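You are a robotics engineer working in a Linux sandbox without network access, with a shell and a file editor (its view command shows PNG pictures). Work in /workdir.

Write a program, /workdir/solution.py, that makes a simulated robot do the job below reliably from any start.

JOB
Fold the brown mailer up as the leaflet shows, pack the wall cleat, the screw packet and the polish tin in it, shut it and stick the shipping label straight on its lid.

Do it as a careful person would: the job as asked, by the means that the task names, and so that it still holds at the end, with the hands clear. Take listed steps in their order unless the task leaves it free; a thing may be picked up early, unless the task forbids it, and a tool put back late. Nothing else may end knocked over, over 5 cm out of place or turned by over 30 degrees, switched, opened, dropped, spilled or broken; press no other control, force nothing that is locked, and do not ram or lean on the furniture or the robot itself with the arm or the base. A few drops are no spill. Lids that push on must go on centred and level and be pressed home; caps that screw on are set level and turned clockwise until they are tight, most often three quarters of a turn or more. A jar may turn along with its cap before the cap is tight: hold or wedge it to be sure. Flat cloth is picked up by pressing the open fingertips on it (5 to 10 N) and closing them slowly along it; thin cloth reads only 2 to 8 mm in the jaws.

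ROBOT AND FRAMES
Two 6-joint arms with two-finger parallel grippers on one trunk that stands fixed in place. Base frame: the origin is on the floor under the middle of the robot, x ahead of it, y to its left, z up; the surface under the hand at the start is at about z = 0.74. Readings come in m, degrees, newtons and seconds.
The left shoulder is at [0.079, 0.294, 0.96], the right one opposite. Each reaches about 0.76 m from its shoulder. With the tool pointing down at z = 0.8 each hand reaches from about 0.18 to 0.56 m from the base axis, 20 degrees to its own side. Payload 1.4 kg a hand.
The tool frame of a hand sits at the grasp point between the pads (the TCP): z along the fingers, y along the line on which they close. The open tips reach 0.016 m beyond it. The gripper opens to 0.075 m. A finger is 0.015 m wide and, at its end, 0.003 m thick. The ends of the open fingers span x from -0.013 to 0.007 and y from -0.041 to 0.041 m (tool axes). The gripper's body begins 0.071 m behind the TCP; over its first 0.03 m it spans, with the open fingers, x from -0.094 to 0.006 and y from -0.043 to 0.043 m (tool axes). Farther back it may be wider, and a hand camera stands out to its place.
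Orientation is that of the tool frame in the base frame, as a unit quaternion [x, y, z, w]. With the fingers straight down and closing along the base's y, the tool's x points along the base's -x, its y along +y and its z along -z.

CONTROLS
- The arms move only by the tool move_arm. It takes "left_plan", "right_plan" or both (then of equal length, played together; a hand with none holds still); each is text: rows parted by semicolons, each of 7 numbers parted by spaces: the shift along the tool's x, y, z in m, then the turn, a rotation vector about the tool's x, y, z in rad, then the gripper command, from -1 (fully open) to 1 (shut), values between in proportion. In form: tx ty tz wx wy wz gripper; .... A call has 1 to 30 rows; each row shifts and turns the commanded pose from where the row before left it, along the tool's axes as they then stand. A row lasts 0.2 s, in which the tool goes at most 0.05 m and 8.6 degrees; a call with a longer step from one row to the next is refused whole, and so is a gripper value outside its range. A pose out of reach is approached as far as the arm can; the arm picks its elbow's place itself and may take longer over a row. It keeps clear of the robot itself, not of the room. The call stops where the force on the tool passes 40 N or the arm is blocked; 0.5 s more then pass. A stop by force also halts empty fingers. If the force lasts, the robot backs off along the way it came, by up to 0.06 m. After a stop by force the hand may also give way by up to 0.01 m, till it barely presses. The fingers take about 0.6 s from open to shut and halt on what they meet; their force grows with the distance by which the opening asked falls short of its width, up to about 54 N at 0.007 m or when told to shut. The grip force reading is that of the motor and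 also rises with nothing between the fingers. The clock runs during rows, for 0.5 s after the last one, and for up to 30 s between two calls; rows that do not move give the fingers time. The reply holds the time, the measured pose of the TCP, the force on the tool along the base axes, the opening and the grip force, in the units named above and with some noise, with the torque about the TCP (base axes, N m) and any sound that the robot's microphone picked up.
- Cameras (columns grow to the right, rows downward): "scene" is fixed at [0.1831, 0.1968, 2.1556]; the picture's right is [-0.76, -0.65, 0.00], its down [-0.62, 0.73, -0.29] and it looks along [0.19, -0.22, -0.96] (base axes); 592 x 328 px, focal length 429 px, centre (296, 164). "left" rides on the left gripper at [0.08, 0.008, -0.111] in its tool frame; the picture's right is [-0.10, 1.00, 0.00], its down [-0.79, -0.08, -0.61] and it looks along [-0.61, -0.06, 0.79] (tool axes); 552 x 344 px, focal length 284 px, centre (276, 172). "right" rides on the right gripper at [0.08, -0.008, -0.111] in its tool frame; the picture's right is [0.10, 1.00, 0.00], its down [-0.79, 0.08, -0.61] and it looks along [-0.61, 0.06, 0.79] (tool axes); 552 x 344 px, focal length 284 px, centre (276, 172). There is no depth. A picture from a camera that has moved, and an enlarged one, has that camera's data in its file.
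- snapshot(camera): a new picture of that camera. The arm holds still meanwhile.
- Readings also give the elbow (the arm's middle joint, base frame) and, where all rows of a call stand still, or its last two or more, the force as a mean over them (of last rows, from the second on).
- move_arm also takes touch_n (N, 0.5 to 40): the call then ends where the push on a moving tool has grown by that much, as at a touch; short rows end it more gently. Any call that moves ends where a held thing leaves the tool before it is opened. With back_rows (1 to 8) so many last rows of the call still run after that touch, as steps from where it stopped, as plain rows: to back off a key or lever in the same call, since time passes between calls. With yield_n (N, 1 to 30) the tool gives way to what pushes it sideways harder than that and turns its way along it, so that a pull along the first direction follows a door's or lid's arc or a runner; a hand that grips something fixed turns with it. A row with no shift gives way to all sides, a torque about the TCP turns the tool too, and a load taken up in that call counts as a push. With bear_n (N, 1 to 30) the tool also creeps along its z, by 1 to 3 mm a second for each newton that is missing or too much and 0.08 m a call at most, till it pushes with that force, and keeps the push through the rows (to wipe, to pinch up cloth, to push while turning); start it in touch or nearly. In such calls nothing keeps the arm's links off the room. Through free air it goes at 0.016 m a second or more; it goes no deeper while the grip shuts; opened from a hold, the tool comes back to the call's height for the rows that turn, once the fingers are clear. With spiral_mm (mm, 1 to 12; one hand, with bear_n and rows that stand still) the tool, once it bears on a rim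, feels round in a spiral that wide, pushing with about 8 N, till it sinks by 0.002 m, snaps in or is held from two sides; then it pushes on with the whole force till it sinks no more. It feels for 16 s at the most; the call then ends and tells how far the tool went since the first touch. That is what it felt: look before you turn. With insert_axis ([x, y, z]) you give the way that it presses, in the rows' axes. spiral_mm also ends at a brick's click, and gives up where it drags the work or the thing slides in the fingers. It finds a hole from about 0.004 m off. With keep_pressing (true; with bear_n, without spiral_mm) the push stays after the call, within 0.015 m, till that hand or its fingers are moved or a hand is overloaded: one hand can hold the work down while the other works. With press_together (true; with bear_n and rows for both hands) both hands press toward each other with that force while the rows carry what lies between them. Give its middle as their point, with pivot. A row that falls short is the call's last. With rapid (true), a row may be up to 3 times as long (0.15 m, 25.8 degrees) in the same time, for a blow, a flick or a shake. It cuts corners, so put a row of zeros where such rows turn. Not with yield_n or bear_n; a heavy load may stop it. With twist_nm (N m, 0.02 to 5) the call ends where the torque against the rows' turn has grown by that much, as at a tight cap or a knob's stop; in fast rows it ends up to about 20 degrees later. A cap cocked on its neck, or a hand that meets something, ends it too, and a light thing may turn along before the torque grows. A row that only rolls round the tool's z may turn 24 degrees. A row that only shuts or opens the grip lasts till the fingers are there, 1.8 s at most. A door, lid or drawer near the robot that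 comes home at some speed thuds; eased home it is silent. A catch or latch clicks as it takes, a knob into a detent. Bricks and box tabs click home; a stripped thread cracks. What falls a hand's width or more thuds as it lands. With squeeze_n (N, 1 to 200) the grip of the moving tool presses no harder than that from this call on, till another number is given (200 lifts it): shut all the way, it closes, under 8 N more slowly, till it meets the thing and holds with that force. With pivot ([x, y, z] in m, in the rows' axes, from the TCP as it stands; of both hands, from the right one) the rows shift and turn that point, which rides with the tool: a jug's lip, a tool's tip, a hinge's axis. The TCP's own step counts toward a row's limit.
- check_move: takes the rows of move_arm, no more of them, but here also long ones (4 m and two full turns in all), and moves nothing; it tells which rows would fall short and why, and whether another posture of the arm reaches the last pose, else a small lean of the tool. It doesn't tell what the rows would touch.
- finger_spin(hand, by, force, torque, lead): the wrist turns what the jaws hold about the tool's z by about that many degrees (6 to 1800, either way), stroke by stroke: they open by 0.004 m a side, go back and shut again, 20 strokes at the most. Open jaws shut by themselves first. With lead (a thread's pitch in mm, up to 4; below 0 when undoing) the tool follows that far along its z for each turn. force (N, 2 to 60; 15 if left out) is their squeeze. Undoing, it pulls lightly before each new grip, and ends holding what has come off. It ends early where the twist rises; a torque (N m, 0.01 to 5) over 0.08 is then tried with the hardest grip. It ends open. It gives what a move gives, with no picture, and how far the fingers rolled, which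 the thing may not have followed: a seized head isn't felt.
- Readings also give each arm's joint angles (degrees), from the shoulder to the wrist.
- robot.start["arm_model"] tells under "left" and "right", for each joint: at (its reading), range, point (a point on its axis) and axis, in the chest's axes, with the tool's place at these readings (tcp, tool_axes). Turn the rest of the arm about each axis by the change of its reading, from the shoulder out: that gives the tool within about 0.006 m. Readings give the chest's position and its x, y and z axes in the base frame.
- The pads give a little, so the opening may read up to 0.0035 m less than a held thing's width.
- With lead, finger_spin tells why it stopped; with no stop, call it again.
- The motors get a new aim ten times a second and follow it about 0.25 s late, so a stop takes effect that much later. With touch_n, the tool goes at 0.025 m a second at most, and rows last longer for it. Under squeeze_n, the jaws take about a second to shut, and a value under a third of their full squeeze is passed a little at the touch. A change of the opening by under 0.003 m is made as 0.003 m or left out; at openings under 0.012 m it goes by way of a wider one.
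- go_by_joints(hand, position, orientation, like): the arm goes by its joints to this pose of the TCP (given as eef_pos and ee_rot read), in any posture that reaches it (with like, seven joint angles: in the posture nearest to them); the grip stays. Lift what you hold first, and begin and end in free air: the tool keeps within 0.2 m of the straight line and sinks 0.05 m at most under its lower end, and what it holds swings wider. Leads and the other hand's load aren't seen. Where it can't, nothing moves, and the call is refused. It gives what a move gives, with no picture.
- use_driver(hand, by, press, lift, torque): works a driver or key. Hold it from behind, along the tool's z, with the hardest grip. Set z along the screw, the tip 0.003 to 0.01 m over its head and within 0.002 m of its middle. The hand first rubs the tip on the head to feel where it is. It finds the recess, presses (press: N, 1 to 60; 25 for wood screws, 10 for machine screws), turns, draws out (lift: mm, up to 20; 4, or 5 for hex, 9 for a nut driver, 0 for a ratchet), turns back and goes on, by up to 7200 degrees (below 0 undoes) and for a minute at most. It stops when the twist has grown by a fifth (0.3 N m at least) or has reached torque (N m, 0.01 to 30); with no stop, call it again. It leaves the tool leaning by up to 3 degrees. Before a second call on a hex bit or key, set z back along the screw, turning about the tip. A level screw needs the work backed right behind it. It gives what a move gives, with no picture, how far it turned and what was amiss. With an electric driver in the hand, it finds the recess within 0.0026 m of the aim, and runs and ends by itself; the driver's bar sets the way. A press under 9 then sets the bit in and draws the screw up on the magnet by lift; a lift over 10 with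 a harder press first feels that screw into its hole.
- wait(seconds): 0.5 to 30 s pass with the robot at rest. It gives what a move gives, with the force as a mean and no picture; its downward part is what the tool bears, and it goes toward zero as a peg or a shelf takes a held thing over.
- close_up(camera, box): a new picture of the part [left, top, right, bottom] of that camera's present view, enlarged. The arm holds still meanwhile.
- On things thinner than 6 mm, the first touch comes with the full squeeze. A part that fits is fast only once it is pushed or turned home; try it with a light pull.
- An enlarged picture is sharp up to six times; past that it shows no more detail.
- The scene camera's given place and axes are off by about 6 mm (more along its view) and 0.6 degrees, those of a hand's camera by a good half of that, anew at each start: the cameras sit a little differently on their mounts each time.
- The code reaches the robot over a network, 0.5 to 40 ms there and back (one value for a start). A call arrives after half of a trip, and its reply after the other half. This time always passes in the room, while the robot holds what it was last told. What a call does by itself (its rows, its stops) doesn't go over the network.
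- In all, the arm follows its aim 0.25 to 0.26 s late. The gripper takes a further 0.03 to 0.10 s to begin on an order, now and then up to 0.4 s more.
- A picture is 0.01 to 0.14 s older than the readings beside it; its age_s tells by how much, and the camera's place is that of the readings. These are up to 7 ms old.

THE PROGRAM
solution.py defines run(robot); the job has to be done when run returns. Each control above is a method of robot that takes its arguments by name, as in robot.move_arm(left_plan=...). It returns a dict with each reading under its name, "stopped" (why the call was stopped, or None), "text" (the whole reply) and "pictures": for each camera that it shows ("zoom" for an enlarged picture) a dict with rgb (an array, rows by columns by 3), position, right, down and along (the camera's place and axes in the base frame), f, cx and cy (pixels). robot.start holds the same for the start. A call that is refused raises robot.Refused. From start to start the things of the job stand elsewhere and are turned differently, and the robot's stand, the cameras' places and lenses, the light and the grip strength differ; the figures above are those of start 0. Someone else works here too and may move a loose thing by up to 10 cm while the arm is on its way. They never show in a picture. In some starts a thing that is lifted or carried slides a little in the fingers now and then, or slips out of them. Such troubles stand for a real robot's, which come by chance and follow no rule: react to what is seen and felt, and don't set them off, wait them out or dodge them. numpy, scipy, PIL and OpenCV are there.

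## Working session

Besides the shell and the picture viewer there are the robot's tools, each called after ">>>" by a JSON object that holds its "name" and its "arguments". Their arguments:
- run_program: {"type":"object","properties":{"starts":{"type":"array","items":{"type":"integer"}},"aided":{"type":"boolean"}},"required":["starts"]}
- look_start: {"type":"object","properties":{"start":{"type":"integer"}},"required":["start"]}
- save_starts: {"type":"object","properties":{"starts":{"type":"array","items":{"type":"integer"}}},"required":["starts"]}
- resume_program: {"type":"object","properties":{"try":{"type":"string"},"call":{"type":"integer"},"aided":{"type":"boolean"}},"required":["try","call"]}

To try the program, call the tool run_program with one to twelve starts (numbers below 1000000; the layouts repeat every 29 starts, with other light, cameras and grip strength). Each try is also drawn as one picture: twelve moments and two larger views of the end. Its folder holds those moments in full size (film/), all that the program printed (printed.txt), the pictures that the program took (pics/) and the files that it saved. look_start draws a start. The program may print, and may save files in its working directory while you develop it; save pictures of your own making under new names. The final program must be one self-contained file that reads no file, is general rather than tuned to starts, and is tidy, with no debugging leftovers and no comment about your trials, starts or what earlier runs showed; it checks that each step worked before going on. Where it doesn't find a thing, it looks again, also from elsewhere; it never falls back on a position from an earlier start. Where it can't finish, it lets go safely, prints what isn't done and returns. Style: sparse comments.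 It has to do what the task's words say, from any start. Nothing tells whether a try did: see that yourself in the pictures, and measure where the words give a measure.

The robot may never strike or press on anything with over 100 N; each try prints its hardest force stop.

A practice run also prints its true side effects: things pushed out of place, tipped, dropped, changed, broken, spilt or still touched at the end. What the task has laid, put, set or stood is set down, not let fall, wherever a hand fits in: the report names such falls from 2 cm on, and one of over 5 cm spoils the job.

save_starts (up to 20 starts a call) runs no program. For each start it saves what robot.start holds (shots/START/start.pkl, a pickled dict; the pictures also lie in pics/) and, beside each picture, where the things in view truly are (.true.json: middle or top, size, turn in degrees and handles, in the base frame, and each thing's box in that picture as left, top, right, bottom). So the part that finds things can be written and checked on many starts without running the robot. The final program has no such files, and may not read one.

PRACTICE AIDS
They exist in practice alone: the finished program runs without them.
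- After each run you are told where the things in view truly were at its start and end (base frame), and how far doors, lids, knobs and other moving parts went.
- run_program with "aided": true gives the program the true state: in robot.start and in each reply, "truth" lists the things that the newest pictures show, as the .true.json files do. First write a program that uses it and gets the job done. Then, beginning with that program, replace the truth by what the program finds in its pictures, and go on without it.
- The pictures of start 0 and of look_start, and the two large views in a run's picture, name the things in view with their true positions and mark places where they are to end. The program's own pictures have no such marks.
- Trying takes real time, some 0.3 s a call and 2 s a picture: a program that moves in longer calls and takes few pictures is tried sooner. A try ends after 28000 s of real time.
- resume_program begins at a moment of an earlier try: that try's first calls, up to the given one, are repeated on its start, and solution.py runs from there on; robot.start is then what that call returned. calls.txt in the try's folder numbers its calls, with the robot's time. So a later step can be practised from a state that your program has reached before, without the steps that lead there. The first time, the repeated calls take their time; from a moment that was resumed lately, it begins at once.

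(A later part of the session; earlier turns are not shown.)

```bash
cd /workdir && wc -l src/*.py tools/*.py && cat src/a_geom.py src/b_arm.py
```

```text
   115 src/a_geom.py
    96 src/b_arm.py
   130 src/c_mailer.py
   213 src/d_vision.py
    59 src/d_wares.py
   107 src/d_xlabel.py
   122 src/e_rig.py
    84 src/f_calib.py
   174 src/f_plan.py
   293 src/g_fold.py
    96 src/h_pack.py
    87 src/i_shut.py
    33 src/j_label.py
    39 src/x1.py
    32 src/x_base.py
    82 src/x_dev.py
    10 tools/build.py
    21 tools/cal1.py
    32 tools/cal2.py
    52 tools/fit0.py
    30 tools/kin.py
   122 tools/lib.py
    10 tools/log.py
    15 tools/mont.py
    15 tools/rect.py
    28 tools/stage.py
  2097 total
"""Folds a roll-end mailer, packs it, shuts it and labels it with two arms."""
import heapq
import itertools

import cv2
import numpy as np
from scipy.ndimage import map_coordinates
from scipy.optimize import least_squares
from scipy.spatial.transform import Rotation

MM = 0.001
TABLE = 0.74
HANDS = ('left', 'right')
SIDE = {'left': 1, 'right': -1}
OTHER = {'left': 'right', 'right': 'left'}
EX, EY, EZ = np.eye(3)


class Trouble(Exception):
    """A step did not work."""


def vec(*values):
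    return np.array(values, float)


def norm(v):
    return float(np.linalg.norm(v))


def unit(v):
    return np.asarray(v, float) / norm(v)


def cosd(a):
    return np.cos(np.radians(a))


def sind(a):
    return np.sin(np.radians(a))


def wrap(degrees, period=360):
    return (degrees + period / 2) % period - period / 2


def rot(rotvec):
    return cv2.Rodrigues(np.asarray(rotvec, float))[0]


def rotvec(matrix):
    return Rotation.from_matrix(matrix).as_rotvec()


def turn(axis, degrees):
    return rot(unit(axis) * np.radians(degrees))


def pose(R=None, p=(0, 0, 0)):
    T = np.eye(4)
    T[:3, 3] = p
    if R is not None:
        T[:3, :3] = R
    return T


def inv(T):
    return pose(T[:3, :3].T, -T[:3, :3].T @ T[:3, 3])


def apply(T, points):
    return np.asarray(points, float) @ T[:3, :3].T + T[:3, 3]


def about(point, axis, degrees):
    R = turn(axis, degrees)
    return pose(R, point - R @ point)


def shifted(T, d):
    return pose(T[:3, :3], T[:3, 3] + d)


def nudge(x):
    return pose(rot(x[3:6]), x[:3])


def gap(A, B):
    """Shift and rotation vector that lead from pose A to pose B, in A's axes."""
    D = inv(A) @ B
    return np.r_[D[:3, 3], rotvec(D[:3, :3])]


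def blend(A, B, t):
    R = A[:3, :3] @ rot(t * rotvec(A[:3, :3].T @ B[:3, :3]))
    return pose(R, A[:3, 3] + t * (B[:3, 3] - A[:3, 3]))


def axes(z, x):
    z = unit(z)
    x = unit(np.asarray(x, float) - z * np.dot(x, z))
    return np.c_[x, np.cross(z, x), z]


def on_table(x, y, yaw):
    return pose(turn(EZ, yaw), (x, y, TABLE))


def flat(points, z=0.0):
    return np.c_[points, np.full(len(points), z)]


def heading(T):
    return float(np.degrees(np.arctan2(T[1, 0], T[0, 0])))


# ---------------------------------------------------------------- arms

TIP = vec(0, 0, 16) * MM
JAW = 0.075
MOVING = [0, 1, 3, 4, 5, 6]


FINGER = np.array([(x, y, z) for z in np.linspace(16, -55, 9) for y in (0, 2.5 + (16 - z) / 4)
                   for x in np.linspace(np.interp(-z, (-16, 35, 55), (-6, -58, -94)), 6, 4)]) * MM
PALM = np.array([(x, y, z) for x in np.linspace(-94, 6, 5) for y in np.linspace(-45, 45, 4) for z in (-64, -95)]
                + [(x, y, z) for x in (35, 65, 95) for y in (-21, 21) for z in (-96, -126)]) * MM


def tool(R, at, point=TIP):
    """The hand's pose with axes R that puts its given point at a place."""
    return pose(R, np.asarray(at, float) - R @ point)


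class Arm:
    """Closed-form kinematics of one arm, with the offsets of its joint readings."""

    def __init__(self, hand, start):
        model = start['arm_model'][hand]
        points = np.array(model['point'])[MOVING] + start['chest position']
        self.hand, self.side = hand, SIDE[hand]
        self.limits = np.radians(np.array(model['range'])[MOVING])
        self.base = vec(points[0, 0], points[0, 1], points[1, 2])
        self.offset = np.zeros(6)
        self.lift = 0.0
        self.mount = np.eye(4)

    SHOULDER, UPPER, FORE, WRIST = 0.02, 0.264, vec(0.245, 0.06), 0.074
    HAND = vec(0.044, 0, 0.1663)
    STIFFNESS = vec(200, 250, 200, 16, 16, 9)

    def chain(self, q):
        """Tool pose and the places of shoulder, elbow, wrist pitch and wrist yaw."""
        R1 = rot(EZ * (-self.side * q[0]))
        shoulder = self.base + R1[:, 0] * self.SHOULDER
        elbow = shoulder + R1 @ vec(np.sin(q[1]), 0, np.cos(q[1])) * self.UPPER
        R3 = R1 @ rot(EY * (q[1] + q[2] - np.pi / 2))
        pitch = elbow + R3 @ vec(self.FORE[0], 0, self.FORE[1])
        R4 = R3 @ rot(EY * q[3])
        wrist = pitch + R4[:, 0] * self.WRIST
        R = R4 @ rot(EZ * (self.side * (q[4] - np.pi / 2))) @ rot(EX * (-self.side * q[5])) @ np.c_[-EZ, EY, EX]
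        return pose(R, wrist + R @ self.HAND), (shoulder, elbow, pitch, wrist), R4

    def forward(self, q):
        return self.chain(q)[0]

    def inverse(self, T):
        """Joint angles for a pose, and how far inside their ranges they are (degrees)."""
        R = T[:3, :3]
        w = T[:3, 3] - R @ self.HAND - self.base
        yaw = np.arctan2(w[1], w[0])
        R = rot(-EZ * yaw) @ R
        pitch = np.pi / 2 + np.arctan2(-R[0, 2], -R[2, 2])
        swing = np.arcsin(np.clip(R[1, 2], -1, 1))
        rest = rot(-EZ * swing) @ rot(-EY * pitch) @ R
        roll = np.arctan2(rest[2, 1], rest[1, 1])
        x = np.hypot(w[0], w[1]) - self.SHOULDER - self.WRIST * np.cos(pitch)
        z = w[2] + self.WRIST * np.sin(pitch)
        fore, reach = norm(self.FORE), np.hypot(x, z)
        c = (reach ** 2 - self.UPPER ** 2 - fore ** 2) / (2 * self.UPPER * fore)
        bend = np.arccos(np.clip(c, -1, 1))
        q1 = np.arctan2(x, z) - np.arctan2(fore * np.sin(bend), self.UPPER + fore * np.cos(bend))
        q2 = bend + np.arctan2(self.FORE[1], self.FORE[0])
        q = vec(-self.side * yaw, q1, q2, pitch - q1 - q2 + np.pi / 2,
                np.pi / 2 + self.side * swing, -self.side * roll)
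        room = np.minimum(q - self.limits[:, 0], self.limits[:, 1] - q).min()
        return q, float(np.degrees(min(room, bend - 0.3 - max(c - 1, 0))))

    def to_true(self, T):
        return shifted(self.forward(self.inverse(T)[0] + self.offset), EZ * self.lift)

    def to_read(self, T):
        return self.forward(self.inverse(shifted(T, -EZ * self.lift))[0] - self.offset)

    def room(self, T):
        return self.inverse(T)[1]

    def pushing(self, T, force, point=TIP):
        """The pose to ask of the soft joints so that the hand, standing at T, pushes with a force."""
        q = self.inverse(T)[0]
        here = apply(self.forward(q), point)
        torque = [(apply(self.forward(q + d), point) - here) @ force / 1e-5 for d in np.eye(6) * 1e-5]
        return self.forward(q + torque / self.STIFFNESS)

    def spheres(self, T, jaw):
        """Centres and radii that stand for the hand, the wrist and the forearm."""
        _, (_, elbow, pitch, wrist), R = self.chain(self.inverse(T)[0])
        hand = np.vstack([(FINGER + EY * jaw / 2) * (1, s, 1) for s in (-1, 1)] + [PALM])
        links = np.vstack([np.linspace(elbow, pitch, 7), np.linspace(pitch, wrist + T[:3, 2] * 0.05, 5),
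                           wrist + R[:, 2] * 0.04, wrist + R[:, 2] * 0.075])
        return np.vstack([apply(T, hand), links]), np.r_[np.zeros(len(hand)), np.full(len(links), 0.035)]
```

```bash
cd /workdir && cat src/c_mailer.py src/d_vision.py
```

```text
# ---------------------------------------------------------------- the mailer's shape

CARD = 3 * MM


def both_sides(half):
    return half + [(-x, y) for x, y in half[::-1]]


def blank_panels():
    """name: (parent, hinge point, hinge axis, outline). x runs to the right, y to the lid; mm."""
    panels = {
        'floor': (None, (0, 0), (1, 0), both_sides([(103.3, -65.6), (103.3, 65.6)])),
        'front': ('floor', (0, -65.6), (-1, 0), both_sides([(100.4, -134.3), (100.4, -65.6)])),
        'back': ('floor', (0, 65.6), (1, 0), both_sides([(100.4, 65.6), (100.4, 134.5)])),
        'lid': ('back', (0, 134.5), (1, 0), both_sides([(92.4, 134.5), (92.4, 262.4)])),
        'tuck': ('lid', (0, 262.4), (1, 0), both_sides(
            [(87.5, 262.4), (87.5, 303), (85.8, 311.5), (81, 318.8), (74, 323.7), (65.5, 325.4)])),
    }
    ear = [(100.4, 69), (157.5, 69), (161.5, 73), (161.5, 117), (137, 130.4), (100.4, 132.7)]
    sided = {
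        'outer': ('floor', 103.3, [(103.3, -66.8), (172.4, -66.8), (172.4, 66.8), (103.3, 66.8)]),
        'top': ('outer', 172.4, [(172.4, -62.6), (179.1, -62.4), (179.1, 62.4), (172.4, 62.6)]),
        'inner': ('top', 179.1, [(179.1, -62.4), (246.4, -60), (246.4, -48), (249.4, -46), (249.4, -24),
                                 (246.4, -22), (246.4, 22), (249.4, 24), (249.4, 46), (246.4, 48),
                                 (246.4, 60), (179.1, 62.4)]),
        'back ear': ('back', 100.4, ear),
        'front ear': ('front', 100.4, [(x, -y) for x, y in ear[::-1]]),
        'wing': ('lid', 92.4, [(92.4, 138), (103, 139.8), (112, 143.5), (121, 149.8), (130, 158.5), (138, 168.5),
                               (145, 179.5), (152, 191.5), (152, 234.8), (92.4, 255.5)]),
    }
    for name, (parent, x, outline) in sided.items():
        for hand in HANDS:
            s = -SIDE[hand]
            panels[f'{hand} {name}'] = (f'{hand} {parent}' if parent in sided else parent, (s * x, 0), (0, -s),
                                        [(s * u, v) for u, v in outline][::s])
    return {name: (parent, vec(*point, 1.5) * MM, vec(*axis, 0), np.array(outline, float) * MM)
            for name, (parent, point, axis, outline) in panels.items()}


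PANELS = blank_panels()
NAMES = list(PANELS)
FORMED = {'front': 88, 'back': 89} | {f'{hand} {part}': angle for hand in HANDS for part, angle in (
    ('front ear', 90), ('back ear', 90), ('outer', 90), ('top', 80), ('inner', 100))}


def inside(outline, points):
    """Which of the 2-D points lie within a polygon."""
    a, b = outline, np.roll(outline, -1, 0)
    x, y = points[..., 0, None], points[..., 1, None]
    spans = (a[:, 1] > y) != (b[:, 1] > y)
    cross = a[:, 0] + (y - a[:, 1]) * (b[:, 0] - a[:, 0]) / (b[:, 1] - a[:, 1] + 1e-12)
    return (spans & (x < cross)).sum(-1) % 2 == 1


def distance_to(outline, points):
    """How far 2-D points lie outside a polygon."""
    a, d = outline, np.roll(outline, -1, 0) - outline
    t = np.clip(((points[:, None] - a) * d).sum(-1) / (d * d).sum(-1), 0, 1)
    return np.linalg.norm(points[:, None] - a - t[..., None] * d, axis=-1).min(1) * ~inside(outline, points)


def rim_samples(step=4 * MM):
    """Points on the cut edges: panel index, place and outward normal in the flat blank."""
    index, places, normals = [], [], []
    for k, name in enumerate(NAMES):
        outline = PANELS[name][3]
        for a, b in zip(outline, np.roll(outline, -1, 0)):
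            if norm(b - a) < 5 * MM:
                continue
            count, along = max(1, int(norm(b - a) / step)), unit(b - a)
            for t in (np.arange(count) + 0.5) / count:
                index.append(k)
                places.append(np.r_[a + t * (b - a), CARD / 2])
                normals.append((along[1], -along[0], 0))
    return np.array(index), np.array(places), np.array(normals)


RIM_PANEL, RIM, RIM_OUT = rim_samples()


class Mailer:
    """Where the mailer's floor lies and how far each panel is folded (degrees)."""

    def __init__(self, place, angles=None):
        self.place = place
        self.angles = dict.fromkeys(NAMES, 0.0) | (angles or {})

    def folded(self, angles):
        return Mailer(self.place, self.angles | angles)

    def frames(self):
        frames = {}
        for name, (parent, point, axis, _) in PANELS.items():
            frames[name] = frames[parent] @ about(point, axis, self.angles[name]) if parent else self.place
        return frames

    def corners(self):
        return {name: apply(frame, flat(PANELS[name][3], CARD / 2)) for name, frame in self.frames().items()}

    def at(self, x, y, z=0.0, panel='floor'):
        frame = self.place if panel == 'floor' else self.frames()[panel]
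        return apply(frame, vec(x, y, z) * MM)

    def way(self, x, y, z=0.0):
        return self.place[:3, :3] @ vec(x, y, z)

    def clearance(self, centres, radii):
        """The least room between spheres and the panels that stand up."""
        least = np.inf
        for name, frame in self.frames().items():
            if frame[2, 2] < 0.95:
                p = apply(inv(frame), centres)
                least = min(least, (np.hypot(distance_to(PANELS[name][3], p[:, :2]), p[:, 2] - CARD / 2) - radii).min())
        return least - CARD / 2

    def hidden(self, eye, points, frames, but=None):
        """Which points have card between them and the eye."""
        covered = np.zeros(len(points), bool)
        for k, name in enumerate(NAMES):
            back = inv(frames[name])
            e, p = apply(back, eye), apply(back, points)
            t = (CARD / 2 - e[2]) / (p[:, 2] - e[2] + 1e-12)
            before = (t > 0) & ((1 - t) * np.linalg.norm(p - e, axis=1) > 2 * MM)
            if but is not None:
                before &= but != k
            covered[before] |= inside(PANELS[name][3], (e + t[:, None] * (p - e))[before, :2])
        return covered


# ---------------------------------------------------------------- seeing

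MAT = vec(77, 90, 81)  # the colour to which the table's green mat is balanced


def greenness(rgb):
    return 1 - (rgb[..., 0] + rgb[..., 2] + 4) / (2 * rgb[..., 1] + 4)


def balance(rgb):
    """Channel gains that take out a camera's colour cast, or None where it sees too little of the mat."""
    smooth = cv2.GaussianBlur(rgb.astype(np.float32), (0, 0), 2)
    mat = smooth[(greenness(smooth) > 0.08) & (smooth[..., 1] > 0.5 * np.median(smooth[..., 1]))]
    return MAT / np.median(mat, 0) if len(mat) > 4000 else None


class View:
    """A picture with its camera's pose T (columns: right, down, along)."""

    def __init__(self, picture, gain=None):
        self.rgb = picture['rgb'].astype(np.float32) * np.float32(1 if gain is None else gain)
        self.f, self.centre = picture['f'], vec(picture['cx'], picture['cy'])
        u, _, vt = np.linalg.svd(np.c_[picture['right'], picture['down'], picture['along']])
        self.given = pose(u @ vt, picture['position'])
        self.T = self.given
        self.size = vec(*self.rgb.shape[1::-1])
        smooth = cv2.GaussianBlur(self.rgb, (0, 0), 0.7)
        self.light = smooth.mean(2)
        self.warm = (smooth[..., 0] - smooth[..., 1]) / (self.light + 10)
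        self.yellow = (smooth[..., 1] - smooth[..., 2]) / (self.light + 10)
        self.green = greenness(cv2.GaussianBlur(self.rgb, (0, 0), 1.2))

    def project(self, points, T=None):
        d = apply(inv(self.T if T is None else T), points)
        return self.centre + self.f * d[..., :2] / np.maximum(d[..., 2:], 1e-3)

    def rays(self, pixels):
        d = (np.asarray(pixels, float) - self.centre) / self.f
        return np.concatenate([d, np.ones(d.shape[:-1] + (1,))], -1) @ self.T[:3, :3].T

    def on_level(self, pixels, z):
        d = self.rays(pixels)
        return self.T[:3, 3] + d * ((z - self.T[2, 3]) / d[..., 2:])

    def sample(self, image, pixels, outside=np.nan):
        return map_coordinates(image, [pixels[..., 1] - 0.5, pixels[..., 0] - 0.5], order=1, cval=outside)


def grid(low, high, step, z):
    x, y = np.meshgrid(np.arange(low[0], high[0], step), np.arange(low[1], high[1], step))
    return np.stack([x, y, np.full_like(x, z)], -1)


def stencil(outlines, yaw, step, half):
    shape = np.zeros((2 * half + 1,) * 2, np.uint8)
    for outline in outlines:
        corners = outline @ turn(EZ, yaw)[:2, :2].T / step + half
        cv2.fillPoly(shape, [np.round(corners * 16).astype(np.int32)], 1, shift=4)
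    return shape.astype(np.float32)


def card_evidence(view, points):
    """1 where the picture shows card at these points, -1 where it shows the mat."""
    pixels = view.project(points)
    warm, yellow = view.sample(view.warm, pixels, 0), view.sample(view.yellow, pixels, 0)
    return np.float32((warm > 0.08) & (warm < 0.32) & (yellow > 0.1)) - (warm < -0.08)


def shadows(view, mailer):
    """What each panel covers of the table for this camera, from the mailer's middle."""
    return {name: (view.on_level(view.project(corners), TABLE) - mailer.place[:3, 3])[:, :2]
            for name, corners in mailer.corners().items()}


def find_mailer(view, mailer, turns):
    """Best match of the mailer's shape, turned by one of these angles, to the card in view; and its score."""
    step, low, half = 4 * MM, vec(-0.3, -0.95), 100
    evidence = card_evidence(view, grid(low, (1.2, 0.85), step, TABLE))
    best = (None, -np.inf)
    for angle in turns:
        place = mailer.place @ pose(turn(EZ, angle))
        shape = stencil(shadows(view, Mailer(place, mailer.angles)).values(), 0, step, half)
        ring = cv2.dilate(shape, np.ones((9, 9), np.uint8)) - shape
        _, score, _, spot = cv2.minMaxLoc(cv2.matchTemplate(evidence, shape - ring, cv2.TM_CCORR))
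        score /= shape.sum() + ring.sum()
        if score > best[1]:
            best = (Mailer(on_table(*(low + (vec(*spot) + half) * step), heading(place)), mailer.angles), score)
    return best


def fold_angle(view, mailer, name, angles):
    """The angle of a panel that best explains where card is seen; of equally good ones, the nearest to the expected."""
    step, half = 2 * MM, 200
    evidence = card_evidence(view, grid((-half * step,) * 2, ((half + 0.5) * step,) * 2, step, 0) + mailer.place[:3, 3])
    evidence -= 0.4 * (evidence == 0)
    return max(angles, key=lambda angle: (stencil(shadows(view, mailer.folded({name: angle})).values(), 0, step, half)
                                          * evidence).sum() - 1.5 * abs(angle - mailer.angles[name]))


def rim_in_view(view, mailer, T):
    """The edge points that stand out against the background, and their outward normals."""
    frames = mailer.frames()
    stack = np.array([frames[name] for name in NAMES])[RIM_PANEL]
    points = np.einsum('nij,nj->ni', stack[:, :3, :3], RIM) + stack[:, :3, 3]
    out, up = np.einsum('nij,nj->ni', stack[:, :3, :3], RIM_OUT), stack[:, :3, 2]
    sight = T[:3, 3] - points
    lean = -np.sign((sight * out).sum(1) * (sight * up).sum(1))
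    return points + up * (lean * CARD / 2)[:, None], out, up, frames


def edge_offsets(view, pixels, normals, span):
    """Along each normal, how far off the step from card colour to another lies, and its height."""
    s = np.arange(-span - 2, span + 2.01, 0.5)
    line = pixels[:, None] + s[:, None] * normals[:, None]
    warm = view.sample(view.warm, line)
    lit = view.sample(view.light, line, 0) > 0.4 * np.percentile(view.light, 75)
    drop = np.nan_to_num(warm[:, :-4] - warm[:, 4:]) * (lit[:, :-4] & lit[:, 4:] & (warm[:, :-4] < 0.5))
    k, rows = np.clip(drop.argmax(1), 2, drop.shape[1] - 3), np.arange(len(pixels))
    near = np.stack([drop[rows, k + j] for j in range(-2, 3)], 1).clip(0) ** 2
    return s[2:-2][k] + 0.5 * (near @ np.arange(-2, 3)) / (near.sum(1) + 1e-9), drop[rows, k]


def fit_flat(views, mailer, spans, sd=(0.01, 0.05)):
    """Fits one camera's pose to the blank's outline: pose, its information matrix, points that fit."""
    T = start = views[0].T
    prior = np.diag(np.repeat(sd, 3) ** -2.0)
    flat = ~np.any([inside(panel[3], (RIM + 5 * MM * RIM_OUT)[:, :2]) for panel in PANELS.values()], 0)
    for span in spans:
        points, out, up, _ = rim_in_view(views[0], mailer, T)
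        found = []
        for view in views:
            pixels = view.project(points, T)
            along = view.project(points + np.cross(up, out) * MM, T) - pixels
            normals = along[:, ::-1] * (1, -1) / (np.linalg.norm(along, axis=1)[:, None] + 1e-9)
            normals *= np.sign(((view.project(points + out * MM, T) - pixels) * normals).sum(1))[:, None]
            offset, height = edge_offsets(view, pixels, normals, span)
            ok = flat & (height > 0.1)
            found.append((view, points[ok], normals[ok], ((pixels * normals).sum(1) + offset)[ok]))

        def misfit(T):
            return np.concatenate([(v.project(p, T) * n).sum(1) - aim for v, p, n, aim in found])

        for _ in range(4):
            r = misfit(T)
            J = np.stack([(misfit(T @ nudge(d)) - r) / 1e-5 for d in np.eye(6) * 1e-5], 1)
            w = 1 / (1 + (r / (0.15 * span)) ** 2) / (0.3 * span) ** 2
            info = J.T @ (J * w[:, None])
            T = T @ nudge(-np.linalg.solve(info + prior, J.T @ (w * r) + prior @ gap(start, T)))
    return T, info, int((np.abs(r) < 1).sum())


def fingertips(view, hand_pose):
    """Pixels of the two open fingers' points, or None where they do not stand out."""
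    spots = []
    for side in (-1, 1):
        point = vec(5, side * 38.3, 16) * MM
        pixel, behind = view.project(apply(hand_pose, [point, point - EZ * 5 * MM + EY * side * MM]))
        scale = view.f / 284
        patch = pixel + grid((-16 * scale,) * 2, (16 * scale,) * 2, 0.25 * scale, 0)[..., :2]
        light = view.sample(view.light, patch, 255)
        dark, bright = np.percentile(light, 3), np.percentile(light, 60)
        if bright < 1.6 * dark + 8:
            return None
        count, labels, stats, _ = cv2.connectedComponentsWithStats((light < (dark + bright) / 2).astype(np.uint8))
        finger = patch[labels == 1 + stats[1:, cv2.CC_STAT_AREA].argmax()]
        depth = finger @ unit(pixel - behind)
        spots.append(finger[depth > depth.max() - 1.5 * scale].mean(0))
    return np.array(spots)


def rim_points(mailer):
    frames = mailer.frames()
    stack = np.array([frames[name] for name in NAMES])[RIM_PANEL]
    return np.einsum('nij,nj->ni', stack[:, :3, :3], RIM) + stack[:, :3, 3]


def refit(views, mailer, free=(), spans=(10, 6, 3, 2), sd=(0.01, 0.05, 15)):
    """Fits the mailer's place and the free panels' angles to its outline; also the share of it that fits."""
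    spread = np.r_[sd[0], sd[0], sd[1], [sd[2]] * len(free)]

    def varied(x):
        return Mailer(mailer.place @ nudge(vec(x[0], x[1], 0, 0, 0, x[2])),
                      mailer.angles | {name: mailer.angles[name] + d for name, d in zip(free, x[3:])})

    x = np.zeros(len(spread))
    for span in spans:
        guess, found, expected = varied(x), [], 0
        for view in views:
            points, out, up, frames = rim_in_view(view, guess, view.T)
            pixels = view.project(points)
            along = view.project(points + np.cross(up, out) * MM) - pixels
            normals = along[:, ::-1] * (1, -1) / (np.linalg.norm(along, axis=1)[:, None] + 1e-9)
            normals *= np.sign(((view.project(points + out * MM) - pixels) * normals).sum(1))[:, None]
            offset, height = edge_offsets(view, pixels, normals, span)
            eye = view.T[:3, 3]
            behind = view.on_level(pixels + normals * 4, TABLE - 5 * MM)
            ok = ~guess.hidden(eye, behind, frames)
            expected += ok.sum()
            ok &= height > 0.1
            found.append((view, ok, (points - rim_points(guess))[ok], normals[ok],
                          ((pixels * normals).sum(1) + offset)[ok]))

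        def misfit(x):
            rim = rim_points(varied(x))
            return np.concatenate([(v.project(rim[ok] + d) * n).sum(1) - aim for v, ok, d, n, aim in found])

        for _ in range(3):
            r = misfit(x)
            J = np.stack([(misfit(x + d) - r) / 1e-3 for d in np.diag(spread) * 1e-3], 1)
            w = 1 / (1 + (r / (0.15 * span)) ** 2) / (0.3 * span) ** 2
            x = x - spread * np.linalg.solve(J.T @ (J * w[:, None]) + np.eye(len(x)), J.T @ (w * r) + x / spread)
    return varied(x), (np.abs(r) < 1.2).sum() / (expected + 1)
```

```bash
cd /workdir && cat src/d_wares.py src/d_xlabel.py src/e_rig.py src/f_calib.py
```

```text
ITEMS = {'wall cleat': (44, 130), 'screw packet': (48, 70), 'polish tin': (52, 52)}
THICK = 16 * MM


def item_outline(name):
    """Corners of an item's foot; x runs across its narrow side."""
    a, b = vec(*ITEMS[name]) * MM / 2
    if a == b:
        return np.array([(a * cosd(t), a * sind(t), 0) for t in range(0, 360, 15)])
    return vec((a, b, 0), (-a, b, 0), (-a, -b, 0), (a, -b, 0))


def item_mask(view, name):
    warm, yellow = view.warm, view.yellow
    mask = {'wall cleat': (warm > 0.27) & (yellow > 0.3 * warm) & (yellow < 0.85 * warm),
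            'screw packet': yellow < -0.18,
            'polish tin': (warm > 0.35) & (yellow < 0.25 * warm)}[name].astype(np.uint8)
    kernel = np.ones((3, 3), np.uint8)
    return cv2.morphologyEx(cv2.morphologyEx(mask, cv2.MORPH_CLOSE, kernel), cv2.MORPH_OPEN, kernel)


def hull(points):
    return cv2.convexHull(np.float32(points))[:, 0]


def find_item(view, name, bench):
    """The pose of an item that lies flat on the table and how well its shape fits (0 to 1), or None."""
    foot = item_outline(name)
    corners = np.vstack([foot, foot + EZ * THICK])
    area = cv2.contourArea(np.float32(foot[:, :2]))
    best = (None, 0)
    for contour in cv2.findContours(item_mask(view, name), cv2.RETR_EXTERNAL, cv2.CHAIN_APPROX_NONE)[0]:
        pixels = hull(contour[:, 0] + 0.5)
        if len(pixels) < 4 or view.rays(pixels)[:, 2].max() > -0.1:
            continue
        ground = np.float32(view.on_level(pixels, TABLE + THICK / 2)[:, :2])
        if not 0.6 < cv2.contourArea(ground) / area < 2.2:
            continue
        centre, (w, h), yaw = cv2.minAreaRect(ground)
        rim = np.concatenate([np.linspace(a, b, 1 + int(norm(b - a) / 2), endpoint=False)
                              for a, b in zip(pixels, np.roll(pixels, -1, 0))])

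        def placed(x):
            return pose(turn(EZ, x[2]), (x[0] * MM, x[1] * MM, TABLE))

        def misfit(x):
            shape = hull(view.project(apply(placed(x), corners)))
            return [cv2.pointPolygonTest(shape, (float(u), float(v)), True) - 0.5 for u, v in rim]

        x = vec(centre[0] / MM, centre[1] / MM, yaw + 90 * (w > h))
        x += least_squares(lambda d: misfit(x + d - 100), np.full(3, 100.0), diff_step=1e-3, loss='soft_l1').x - 100
        shape = hull(view.project(apply(placed(x), corners)))
        common = cv2.intersectConvexConvex(shape, pixels)[0]
        overlap = common / (cv2.contourArea(shape) + cv2.contourArea(pixels) - common)
        if overlap > best[1] and bench.holds(placed(x)):
            best = (placed(x), overlap)
    return best


LABEL = vec(92, 100) * MM
FEEDER = vec((-60, -31), (60, -31), (60, 91), (-60, 91)) * MM
FEEDER_TOP = TABLE + 0.075


def rectangle(size):
    return vec((-1, -1), (1, -1), (1, 1), (-1, 1)) * size / 2


def unprinted(view, at):
    """The picture's brightness with fine print at this place wiped out."""
    width = 2 * int(4 * MM * view.f / norm(at - view.T[:3, 3])) + 3
    return np.log(cv2.morphologyEx(view.light, cv2.MORPH_CLOSE, np.ones((width, width), np.uint8)) + 10)


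def find_label(view, bench):
    """Best match for a white, printed label on a dark feeder on the mat: its pose, with y into the feeder."""
    step, half = 3 * MM, 46
    low = vec(bench.front, bench.right) - half * step
    pixels = view.project(grid(low, vec(bench.back, bench.left) + half * step, step, FEEDER_TOP))
    light = np.log(view.sample(view.light, pixels, 60) + 10).astype(np.float32)
    white = cv2.morphologyEx(light, cv2.MORPH_CLOSE, np.ones((5, 5), np.uint8))
    green = view.sample(view.green, pixels, 0) > 0.06
    grey = ~green & (view.sample(view.warm, pixels, 1) < 0.09)

    def mean(image, shape):
        return cv2.matchTemplate(np.float32(image), shape / shape.sum(), cv2.TM_CCORR)

    best = (-np.inf, None)
    for yaw in range(-142, -37, 4):
        label, body, both, around = (stencil(outlines, yaw, step, half) for outlines in (
            [rectangle(LABEL - 0.006)], [FEEDER * 0.95], [rectangle(LABEL + 0.008)], [FEEDER * 1.25]))
        rest = body * (1 - both)
        match = ((mean(white, label) - mean(white, rest)) * np.minimum(mean(white - light, label) / 0.08, 1)
                 * mean(grey, label) * mean(grey, rest) ** 2 * mean(green, around * (1 - body) * (1 - both)))
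        _, score, _, spot = cv2.minMaxLoc(match)
        if score > best[0]:
            best = (score, pose(turn(EZ, yaw), (*(low + (vec(*spot) + half) * step), FEEDER_TOP)))
    return best[1], best[0]


def fit_label(views, start, sd, spans=(8, 4, 2, 1.5)):
    """Fits a flat label's pose to its edges (spans in mm); also the share of the edges that fit."""
    corners = flat(rectangle(LABEL))
    points = np.concatenate([np.linspace(a, b, 22)[1:-1] for a, b in zip(corners, np.roll(corners, -1, 0))])
    out = np.repeat([-EY, EX, EY, -EX], 20, 0)
    images = [unprinted(view, start[:3, 3]) for view in views]
    x = np.zeros(6)
    for span in spans:
        T, found = start @ nudge(x * sd), []
        for view, image in zip(views, images):
            s = np.arange(-span - 1, span + 1.01, 0.25)
            line = view.sample(image, view.project(apply(T, points[:, None] + s[:, None] * MM * out[:, None])))
            drop = np.nan_to_num(line[:, :-8] - line[:, 8:]).clip(0)
            peak = (drop * (drop > 0.7 * drop.max(1)[:, None])) ** 2
            offset = peak @ s[4:-4] / (peak.sum(1) + 1e-9)
            ok = drop.max(1) > 0.1
            found.append((view, view.rays(view.project(apply(T, points + offset[:, None] * MM * out)))[ok], ok))

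        def misfit(x):
            back, r = inv(start @ nudge(x * sd)), []
            for view, rays, ok in found:
                eye, d = apply(back, view.T[:3, 3]), rays @ back[:3, :3].T
                r.append(((eye - d * eye[2] / d[:, 2:] - points[ok]) * out[ok]).sum(1) / MM)
            return np.concatenate(r)

        x = least_squares(lambda x: np.r_[misfit(x) / (0.2 * span), x], x, loss='cauchy').x
    return start @ nudge(x * sd), (np.abs(misfit(x)) < 1.2).sum() / len(points) / len(views)


class Bench:
    """The free part of the table, up to the leaflet's foot, and the label on its feeder."""

    def __init__(self, views):
        step, low = 5 * MM, vec(0.1, -0.95)
        ground = grid(low, (1.15, 0.75), step, TABLE)
        mat, paper = np.zeros(ground.shape[:2], bool), np.ones(ground.shape[:2], bool)
        for view in views:
            pixels = view.project(ground)
            mat |= view.sample(view.green, pixels, 0) > 0.07
            paper &= (view.sample(view.light, pixels, 0) > 1.35 * MAT.mean()) & (view.sample(view.warm, pixels, 1) < 0.08)
        mat = cv2.morphologyEx(np.uint8(mat), cv2.MORPH_OPEN, np.ones((3, 3), np.uint8))
        x, y = ground[..., 0], ground[..., 1]
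        mat &= np.abs(y - (y * mat).sum() / (mat.sum() + 1)) < 0.65
        xs, ys = x[0, mat.sum(0) > 15], y[mat.sum(1) > 15, 0]
        if len(xs) < 50 or len(ys) < 50:
            raise Trouble('the table is not to be seen')
        self.front, self.right, self.left = xs[0], ys[0], ys[-1]
        paper &= (x > self.front + 0.35) & (x < xs[-1]) & (y > self.right + 0.02) & (y < self.left - 0.02)
        count, parts, stats, _ = cv2.connectedComponentsWithStats(np.uint8(paper))
        self.back = x[parts == 1 + stats[1:, cv2.CC_STAT_AREA].argmax()].min() if count > 1 else xs[-1]
        self.label, self.items = None, {}

    def holds(self, place):
        return self.front - 0.02 < place[0, 3] < self.back + 0.2 and self.right < place[1, 3] < self.left + 0.02

    def clearance(self, centres, radii):
        """The least room between spheres and the feeder, the leaflet and what stands on either side of the table."""
        x, y, z = centres.T
        rooms = [self.back + 0.35 * (z - TABLE) - x, y - self.right + 0.025,
                 np.max([self.left + 0.05 - y, self.front - 0.02 - x, z - np.where(x > 0.55, 1.0, 0.89)], 0)]
        if self.label is not None:
            p = apply(inv(self.label), centres)
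            rooms.append(np.hypot(distance_to(FEEDER, p[:, :2]), p[:, 2].clip(0)))
        return (np.min(rooms, 0) - radii).min()

# ---------------------------------------------------------------- moving

DOWN = axes(-EZ, -EX)


def grip_for(width):
    return float(np.clip(1 - 2 * width / JAW, -1, 1))


class Rig:
    """The robot in calibrated coordinates."""

    def __init__(self, robot):
        self.robot, self.reply = robot, robot.start
        self.arm = {hand: Arm(hand, robot.start) for hand in HANDS}
        self.aim = {hand: self.read(hand) for hand in HANDS}
        self.grip = dict.fromkeys(HANDS, -1.0)
        self.bench = None
        pictures = robot.start['pictures']
        self.gain = {camera: balance(picture['rgb']) for camera, picture in pictures.items()}
        self.scene = View(pictures['scene'])
        for hand in HANDS:
            self.arm[hand].camera = inv(self.read(hand)) @ View(pictures[hand]).given

    def read(self, hand):
        return pose(Rotation.from_quat(self.reply[hand + '_ee_rot']).as_matrix(), self.reply[hand + '_eef_pos'])

    def where(self, hand):
        return self.arm[hand].to_true(self.read(hand))

    def goal(self, hand):
        return self.arm[hand].to_true(self.aim[hand])

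    def force(self, hand):
        return np.array(self.reply.get(hand + '_mean force', self.reply[hand + '_contact_force']))

    def width(self, hand):
        return self.reply[hand + '_grip_width']

    def ease(self, hand, T, mailer=None, jaw=JAW):
        """The least of a hand's room to the things about it (mm) and to its joints' ends."""
        arm = self.arm[hand]
        centres, radii = arm.spheres(T, jaw)
        radii = radii - (np.linalg.norm(centres - T[:3, 3], axis=1) < 0.025 + jaw / 2) * 8 * MM
        trunk = np.maximum(centres[:, 0] - 0.162, centres[:, 2] - 0.862)
        rooms = [(trunk - radii).min(), (centres[:, 2] - radii - TABLE)[2 * len(FINGER):].min()]
        rooms += [thing.clearance(centres, radii) for thing in (mailer, self.bench) if thing]
        return min(min(rooms) / MM, 3 * arm.room(T))

    def move(self, paths, step=0.04, swing=7.5, rest=0, **options):
        """Plays lists of poses, or of (pose, jaw width), one list for each hand."""
        tracks = {hand: [] for hand in paths}
        last = {hand: self.goal(hand) for hand in paths}
        for k in range(max(map(len, paths.values()))):
            legs, count = {}, 1
            for hand, path in paths.items():
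                target = path[min(k, len(path) - 1)]
                if isinstance(target, tuple):
                    target, self.grip[hand] = target[0], grip_for(target[1])
                d = gap(last[hand], target)
                count = max(count, int(np.ceil(max(norm(d[:3]) / step, np.degrees(norm(d[3:])) / swing) - 1e-3)))
                legs[hand] = target
            for hand, target in legs.items():
                tracks[hand] += [(self.arm[hand].to_read(blend(last[hand], target, (i + 1) / count)), self.grip[hand])
                                 for i in range(count)]
                last[hand] = target
        for track in tracks.values():
            track += track[-1:] * rest
        self.play(tracks, **options)

    def play(self, tracks, **options):
        while any(tracks.values()):
            plans = {}
            for hand, track in tracks.items():
                rows = []
                for target, grip in track[:30]:
                    d = gap(self.aim[hand], target)
                    d *= min(1, 0.0495 / (norm(d[:3]) + 1e-9), 0.149 / (norm(d[3:]) + 1e-9))
                    rows.append(' '.join(f'{v:.6f}' for v in (*d, grip)))
                    self.aim[hand] = self.aim[hand] @ nudge(d)
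                plans[hand + '_plan'] = ';'.join(rows)
                del track[:30]
            self.reply = self.robot.move_arm(**plans, **options)
            text = self.reply['text']
            if self.reply['stopped'] or 'out of reach' in text:
                for hand in tracks:
                    self.aim[hand] = self.read(hand)
                raise Trouble(self.reply['stopped'] or text[text.index('out of reach'):].split('\n')[0])

    def go(self, hand, *path, **options):
        self.move({hand: list(path)}, **options)

    def pause(self, seconds):
        self.reply = self.robot.wait(seconds=seconds)

    def look(self, camera, box=None):
        if box is None:
            picture = self.robot.snapshot(camera=camera)['pictures'][camera]
        else:
            picture = self.robot.close_up(camera=camera, box=[int(v) for v in box])['pictures']['zoom']
        if self.gain[camera] is None:
            self.gain[camera] = balance(picture['rgb'])
        view = View(picture, self.gain[camera])
        if camera == 'scene':
            view.T = self.scene.T
        else:
            arm = self.arm[camera]
            view.read = view.given @ inv(arm.camera)
            view.hand = arm.to_true(view.read)
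            view.T = view.hand @ arm.camera @ arm.mount
        return view

    def zoom(self, points, margin=0.02):
        """An enlarged picture of the scene camera that holds these points."""
        pixels = self.scene.project(points)
        pad = margin * self.scene.f / norm(np.mean(points, 0) - self.scene.T[:3, 3])
        size = self.scene.size
        half = size / 2 * np.clip(((np.ptp(pixels, axis=0) + 2 * pad) / size).max(), 1 / 6, 1)
        middle = np.clip((pixels.min(0) + pixels.max(0)) / 2, half, size - half)
        return self.look('scene', np.r_[middle - half, middle + half])


# ---------------------------------------------------------------- calibration

def parked(hand):
    return tool(turn(EZ, SIDE[hand] * 5) @ DOWN, (0.27, SIDE[hand] * 0.32, 0.96))


def weigh(info, floor):
    """Whitening matrix for a pose measured with this information and some play."""
    covariance = np.linalg.inv(info + np.eye(6) * 1e-3) + np.diag(np.square(floor))
    return np.linalg.cholesky(np.linalg.inv(covariance)).T


def survey(rig):
    """Finds the blank; returns it with the scene camera's pose relative to it."""
    view = rig.look('scene')
    place, score = find_blank(view)
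    if score < 0.4:
        raise Trouble('the flat mailer is not to be seen')
    mailer = Mailer(place)
    close = rig.zoom(apply(place, RIM))
    close.T = view.T = fit_flat([view], mailer, (5, 3, 2))[0]
    T, info, _ = fit_flat([close], mailer, (6, 3, 2, 2))
    return mailer, inv(place) @ T, info


def sight_poses(hand, centre):
    s = SIDE[hand]
    for x, y, z, yaw, out, lean in ((0.00, 0.12, 0.15, 0, 0, 0), (0.00, 0.13, 0.07, -60, 0, -20),
                                    (0.06, 0.04, 0.10, -90, 25, 0), (-0.03, 0.02, 0.08, -40, 10, 25),
                                    (0.04, -0.03, 0.12, -45, 40, 0), (0.12, 0.10, 0.08, -10, 30, -20),
                                    (0.02, 0.10, 0.09, 35, 10, 0), (0.00, 0.06, 0.17, -20, 15, 10)):
        R = turn(EZ, s * yaw) @ turn(EY, -out) @ turn(EX, s * lean) @ DOWN
        yield tool(R, (centre[0] + x, centre[1] + s * y, TABLE + z))


def calibrate(rig):
    """Fits joint offsets and camera mounts to pictures of the flat blank."""
    rig.move({hand: [(parked(hand), JAW)] for hand in HANDS})
    mailer, scene, scene_info = survey(rig)
    centre = np.clip(mailer.at(0, 60)[:2] - (0.05, 0), (0.33, -0.06), (0.38, 0.06))
    shots, tips = [], {hand: [] for hand in HANDS}
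    for hand in HANDS:
        arm = rig.arm[hand]
        for target in sight_poses(hand, centre):
            if arm.room(target) < 4:
                continue
            rig.go(hand, target, rest=2)
            view = rig.look(hand)
            T, info, count = fit_flat([view], mailer, (30, 20, 12, 6, 3, 2))
            spots = fingertips(view, view.hand)
            if spots is not None:
                tips[hand].append((spots - view.centre) / view.f)
            if count > 50:
                shots.append((arm, arm.inverse(view.read)[0], inv(mailer.place) @ T,
                              weigh(info, [1.2 * MM] * 3 + [0.005] * 3)))
        rig.go(hand, parked(hand))
    scene_weight = weigh(scene_info, [0.2 * MM] * 3 + [0.0002] * 3)
    spread = np.r_[np.tile([0.03] * 6 + [0.003] * 3 + [0.005] * 3 + [0.002], 2), [0.006] * 3 + [0.008] * 3, [0.05] * 3]

    def take(x):
        for hand, part in zip(HANDS, (x[:13], x[13:26])):
            arm = rig.arm[hand]
            arm.offset, arm.mount, arm.lift = part[:6].copy(), nudge(part[6:12]), part[12]
        rig.scene.T = rig.scene.given @ nudge(x[26:32])
        return mailer.place @ nudge(vec(x[32], x[33], 0, 0, 0, x[34]))

    def misfit(x):
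        place = take(x)
        r = [x / spread, scene_weight @ gap(place @ scene, rig.scene.T)]
        for arm, q, seen, weight in shots:
            camera = shifted(arm.forward(q + arm.offset), EZ * arm.lift) @ arm.camera @ arm.mount
            r.append(weight @ gap(place @ seen, camera))
        for hand in HANDS:
            arm = rig.arm[hand]
            d = apply(inv(arm.camera @ arm.mount), vec((5.5, -38.3, 15.5), (5.5, 38.3, 15.5)) * MM)
            r.append(((d[:, :2] / d[:, 2:] - np.median(tips[hand], 0)) / 0.001).ravel())
        return np.concatenate(r)

    fit = least_squares(misfit, np.zeros(35), x_scale=spread, loss='soft_l1', f_scale=2)
    mailer.place = take(fit.x)
    print('calib', len(shots), np.sqrt(np.mean(fit.fun ** 2)), np.degrees(fit.x[:6]), np.degrees(fit.x[13:19]), fit.x[6:9] * 1000, fit.x[19:22] * 1000, fit.x[[12, 25]] * 1000, mailer.place[:3, 3] * 1000, heading(mailer.place), [np.std(tips[h], 0).max() * 284 for h in HANDS])
    return mailer
```

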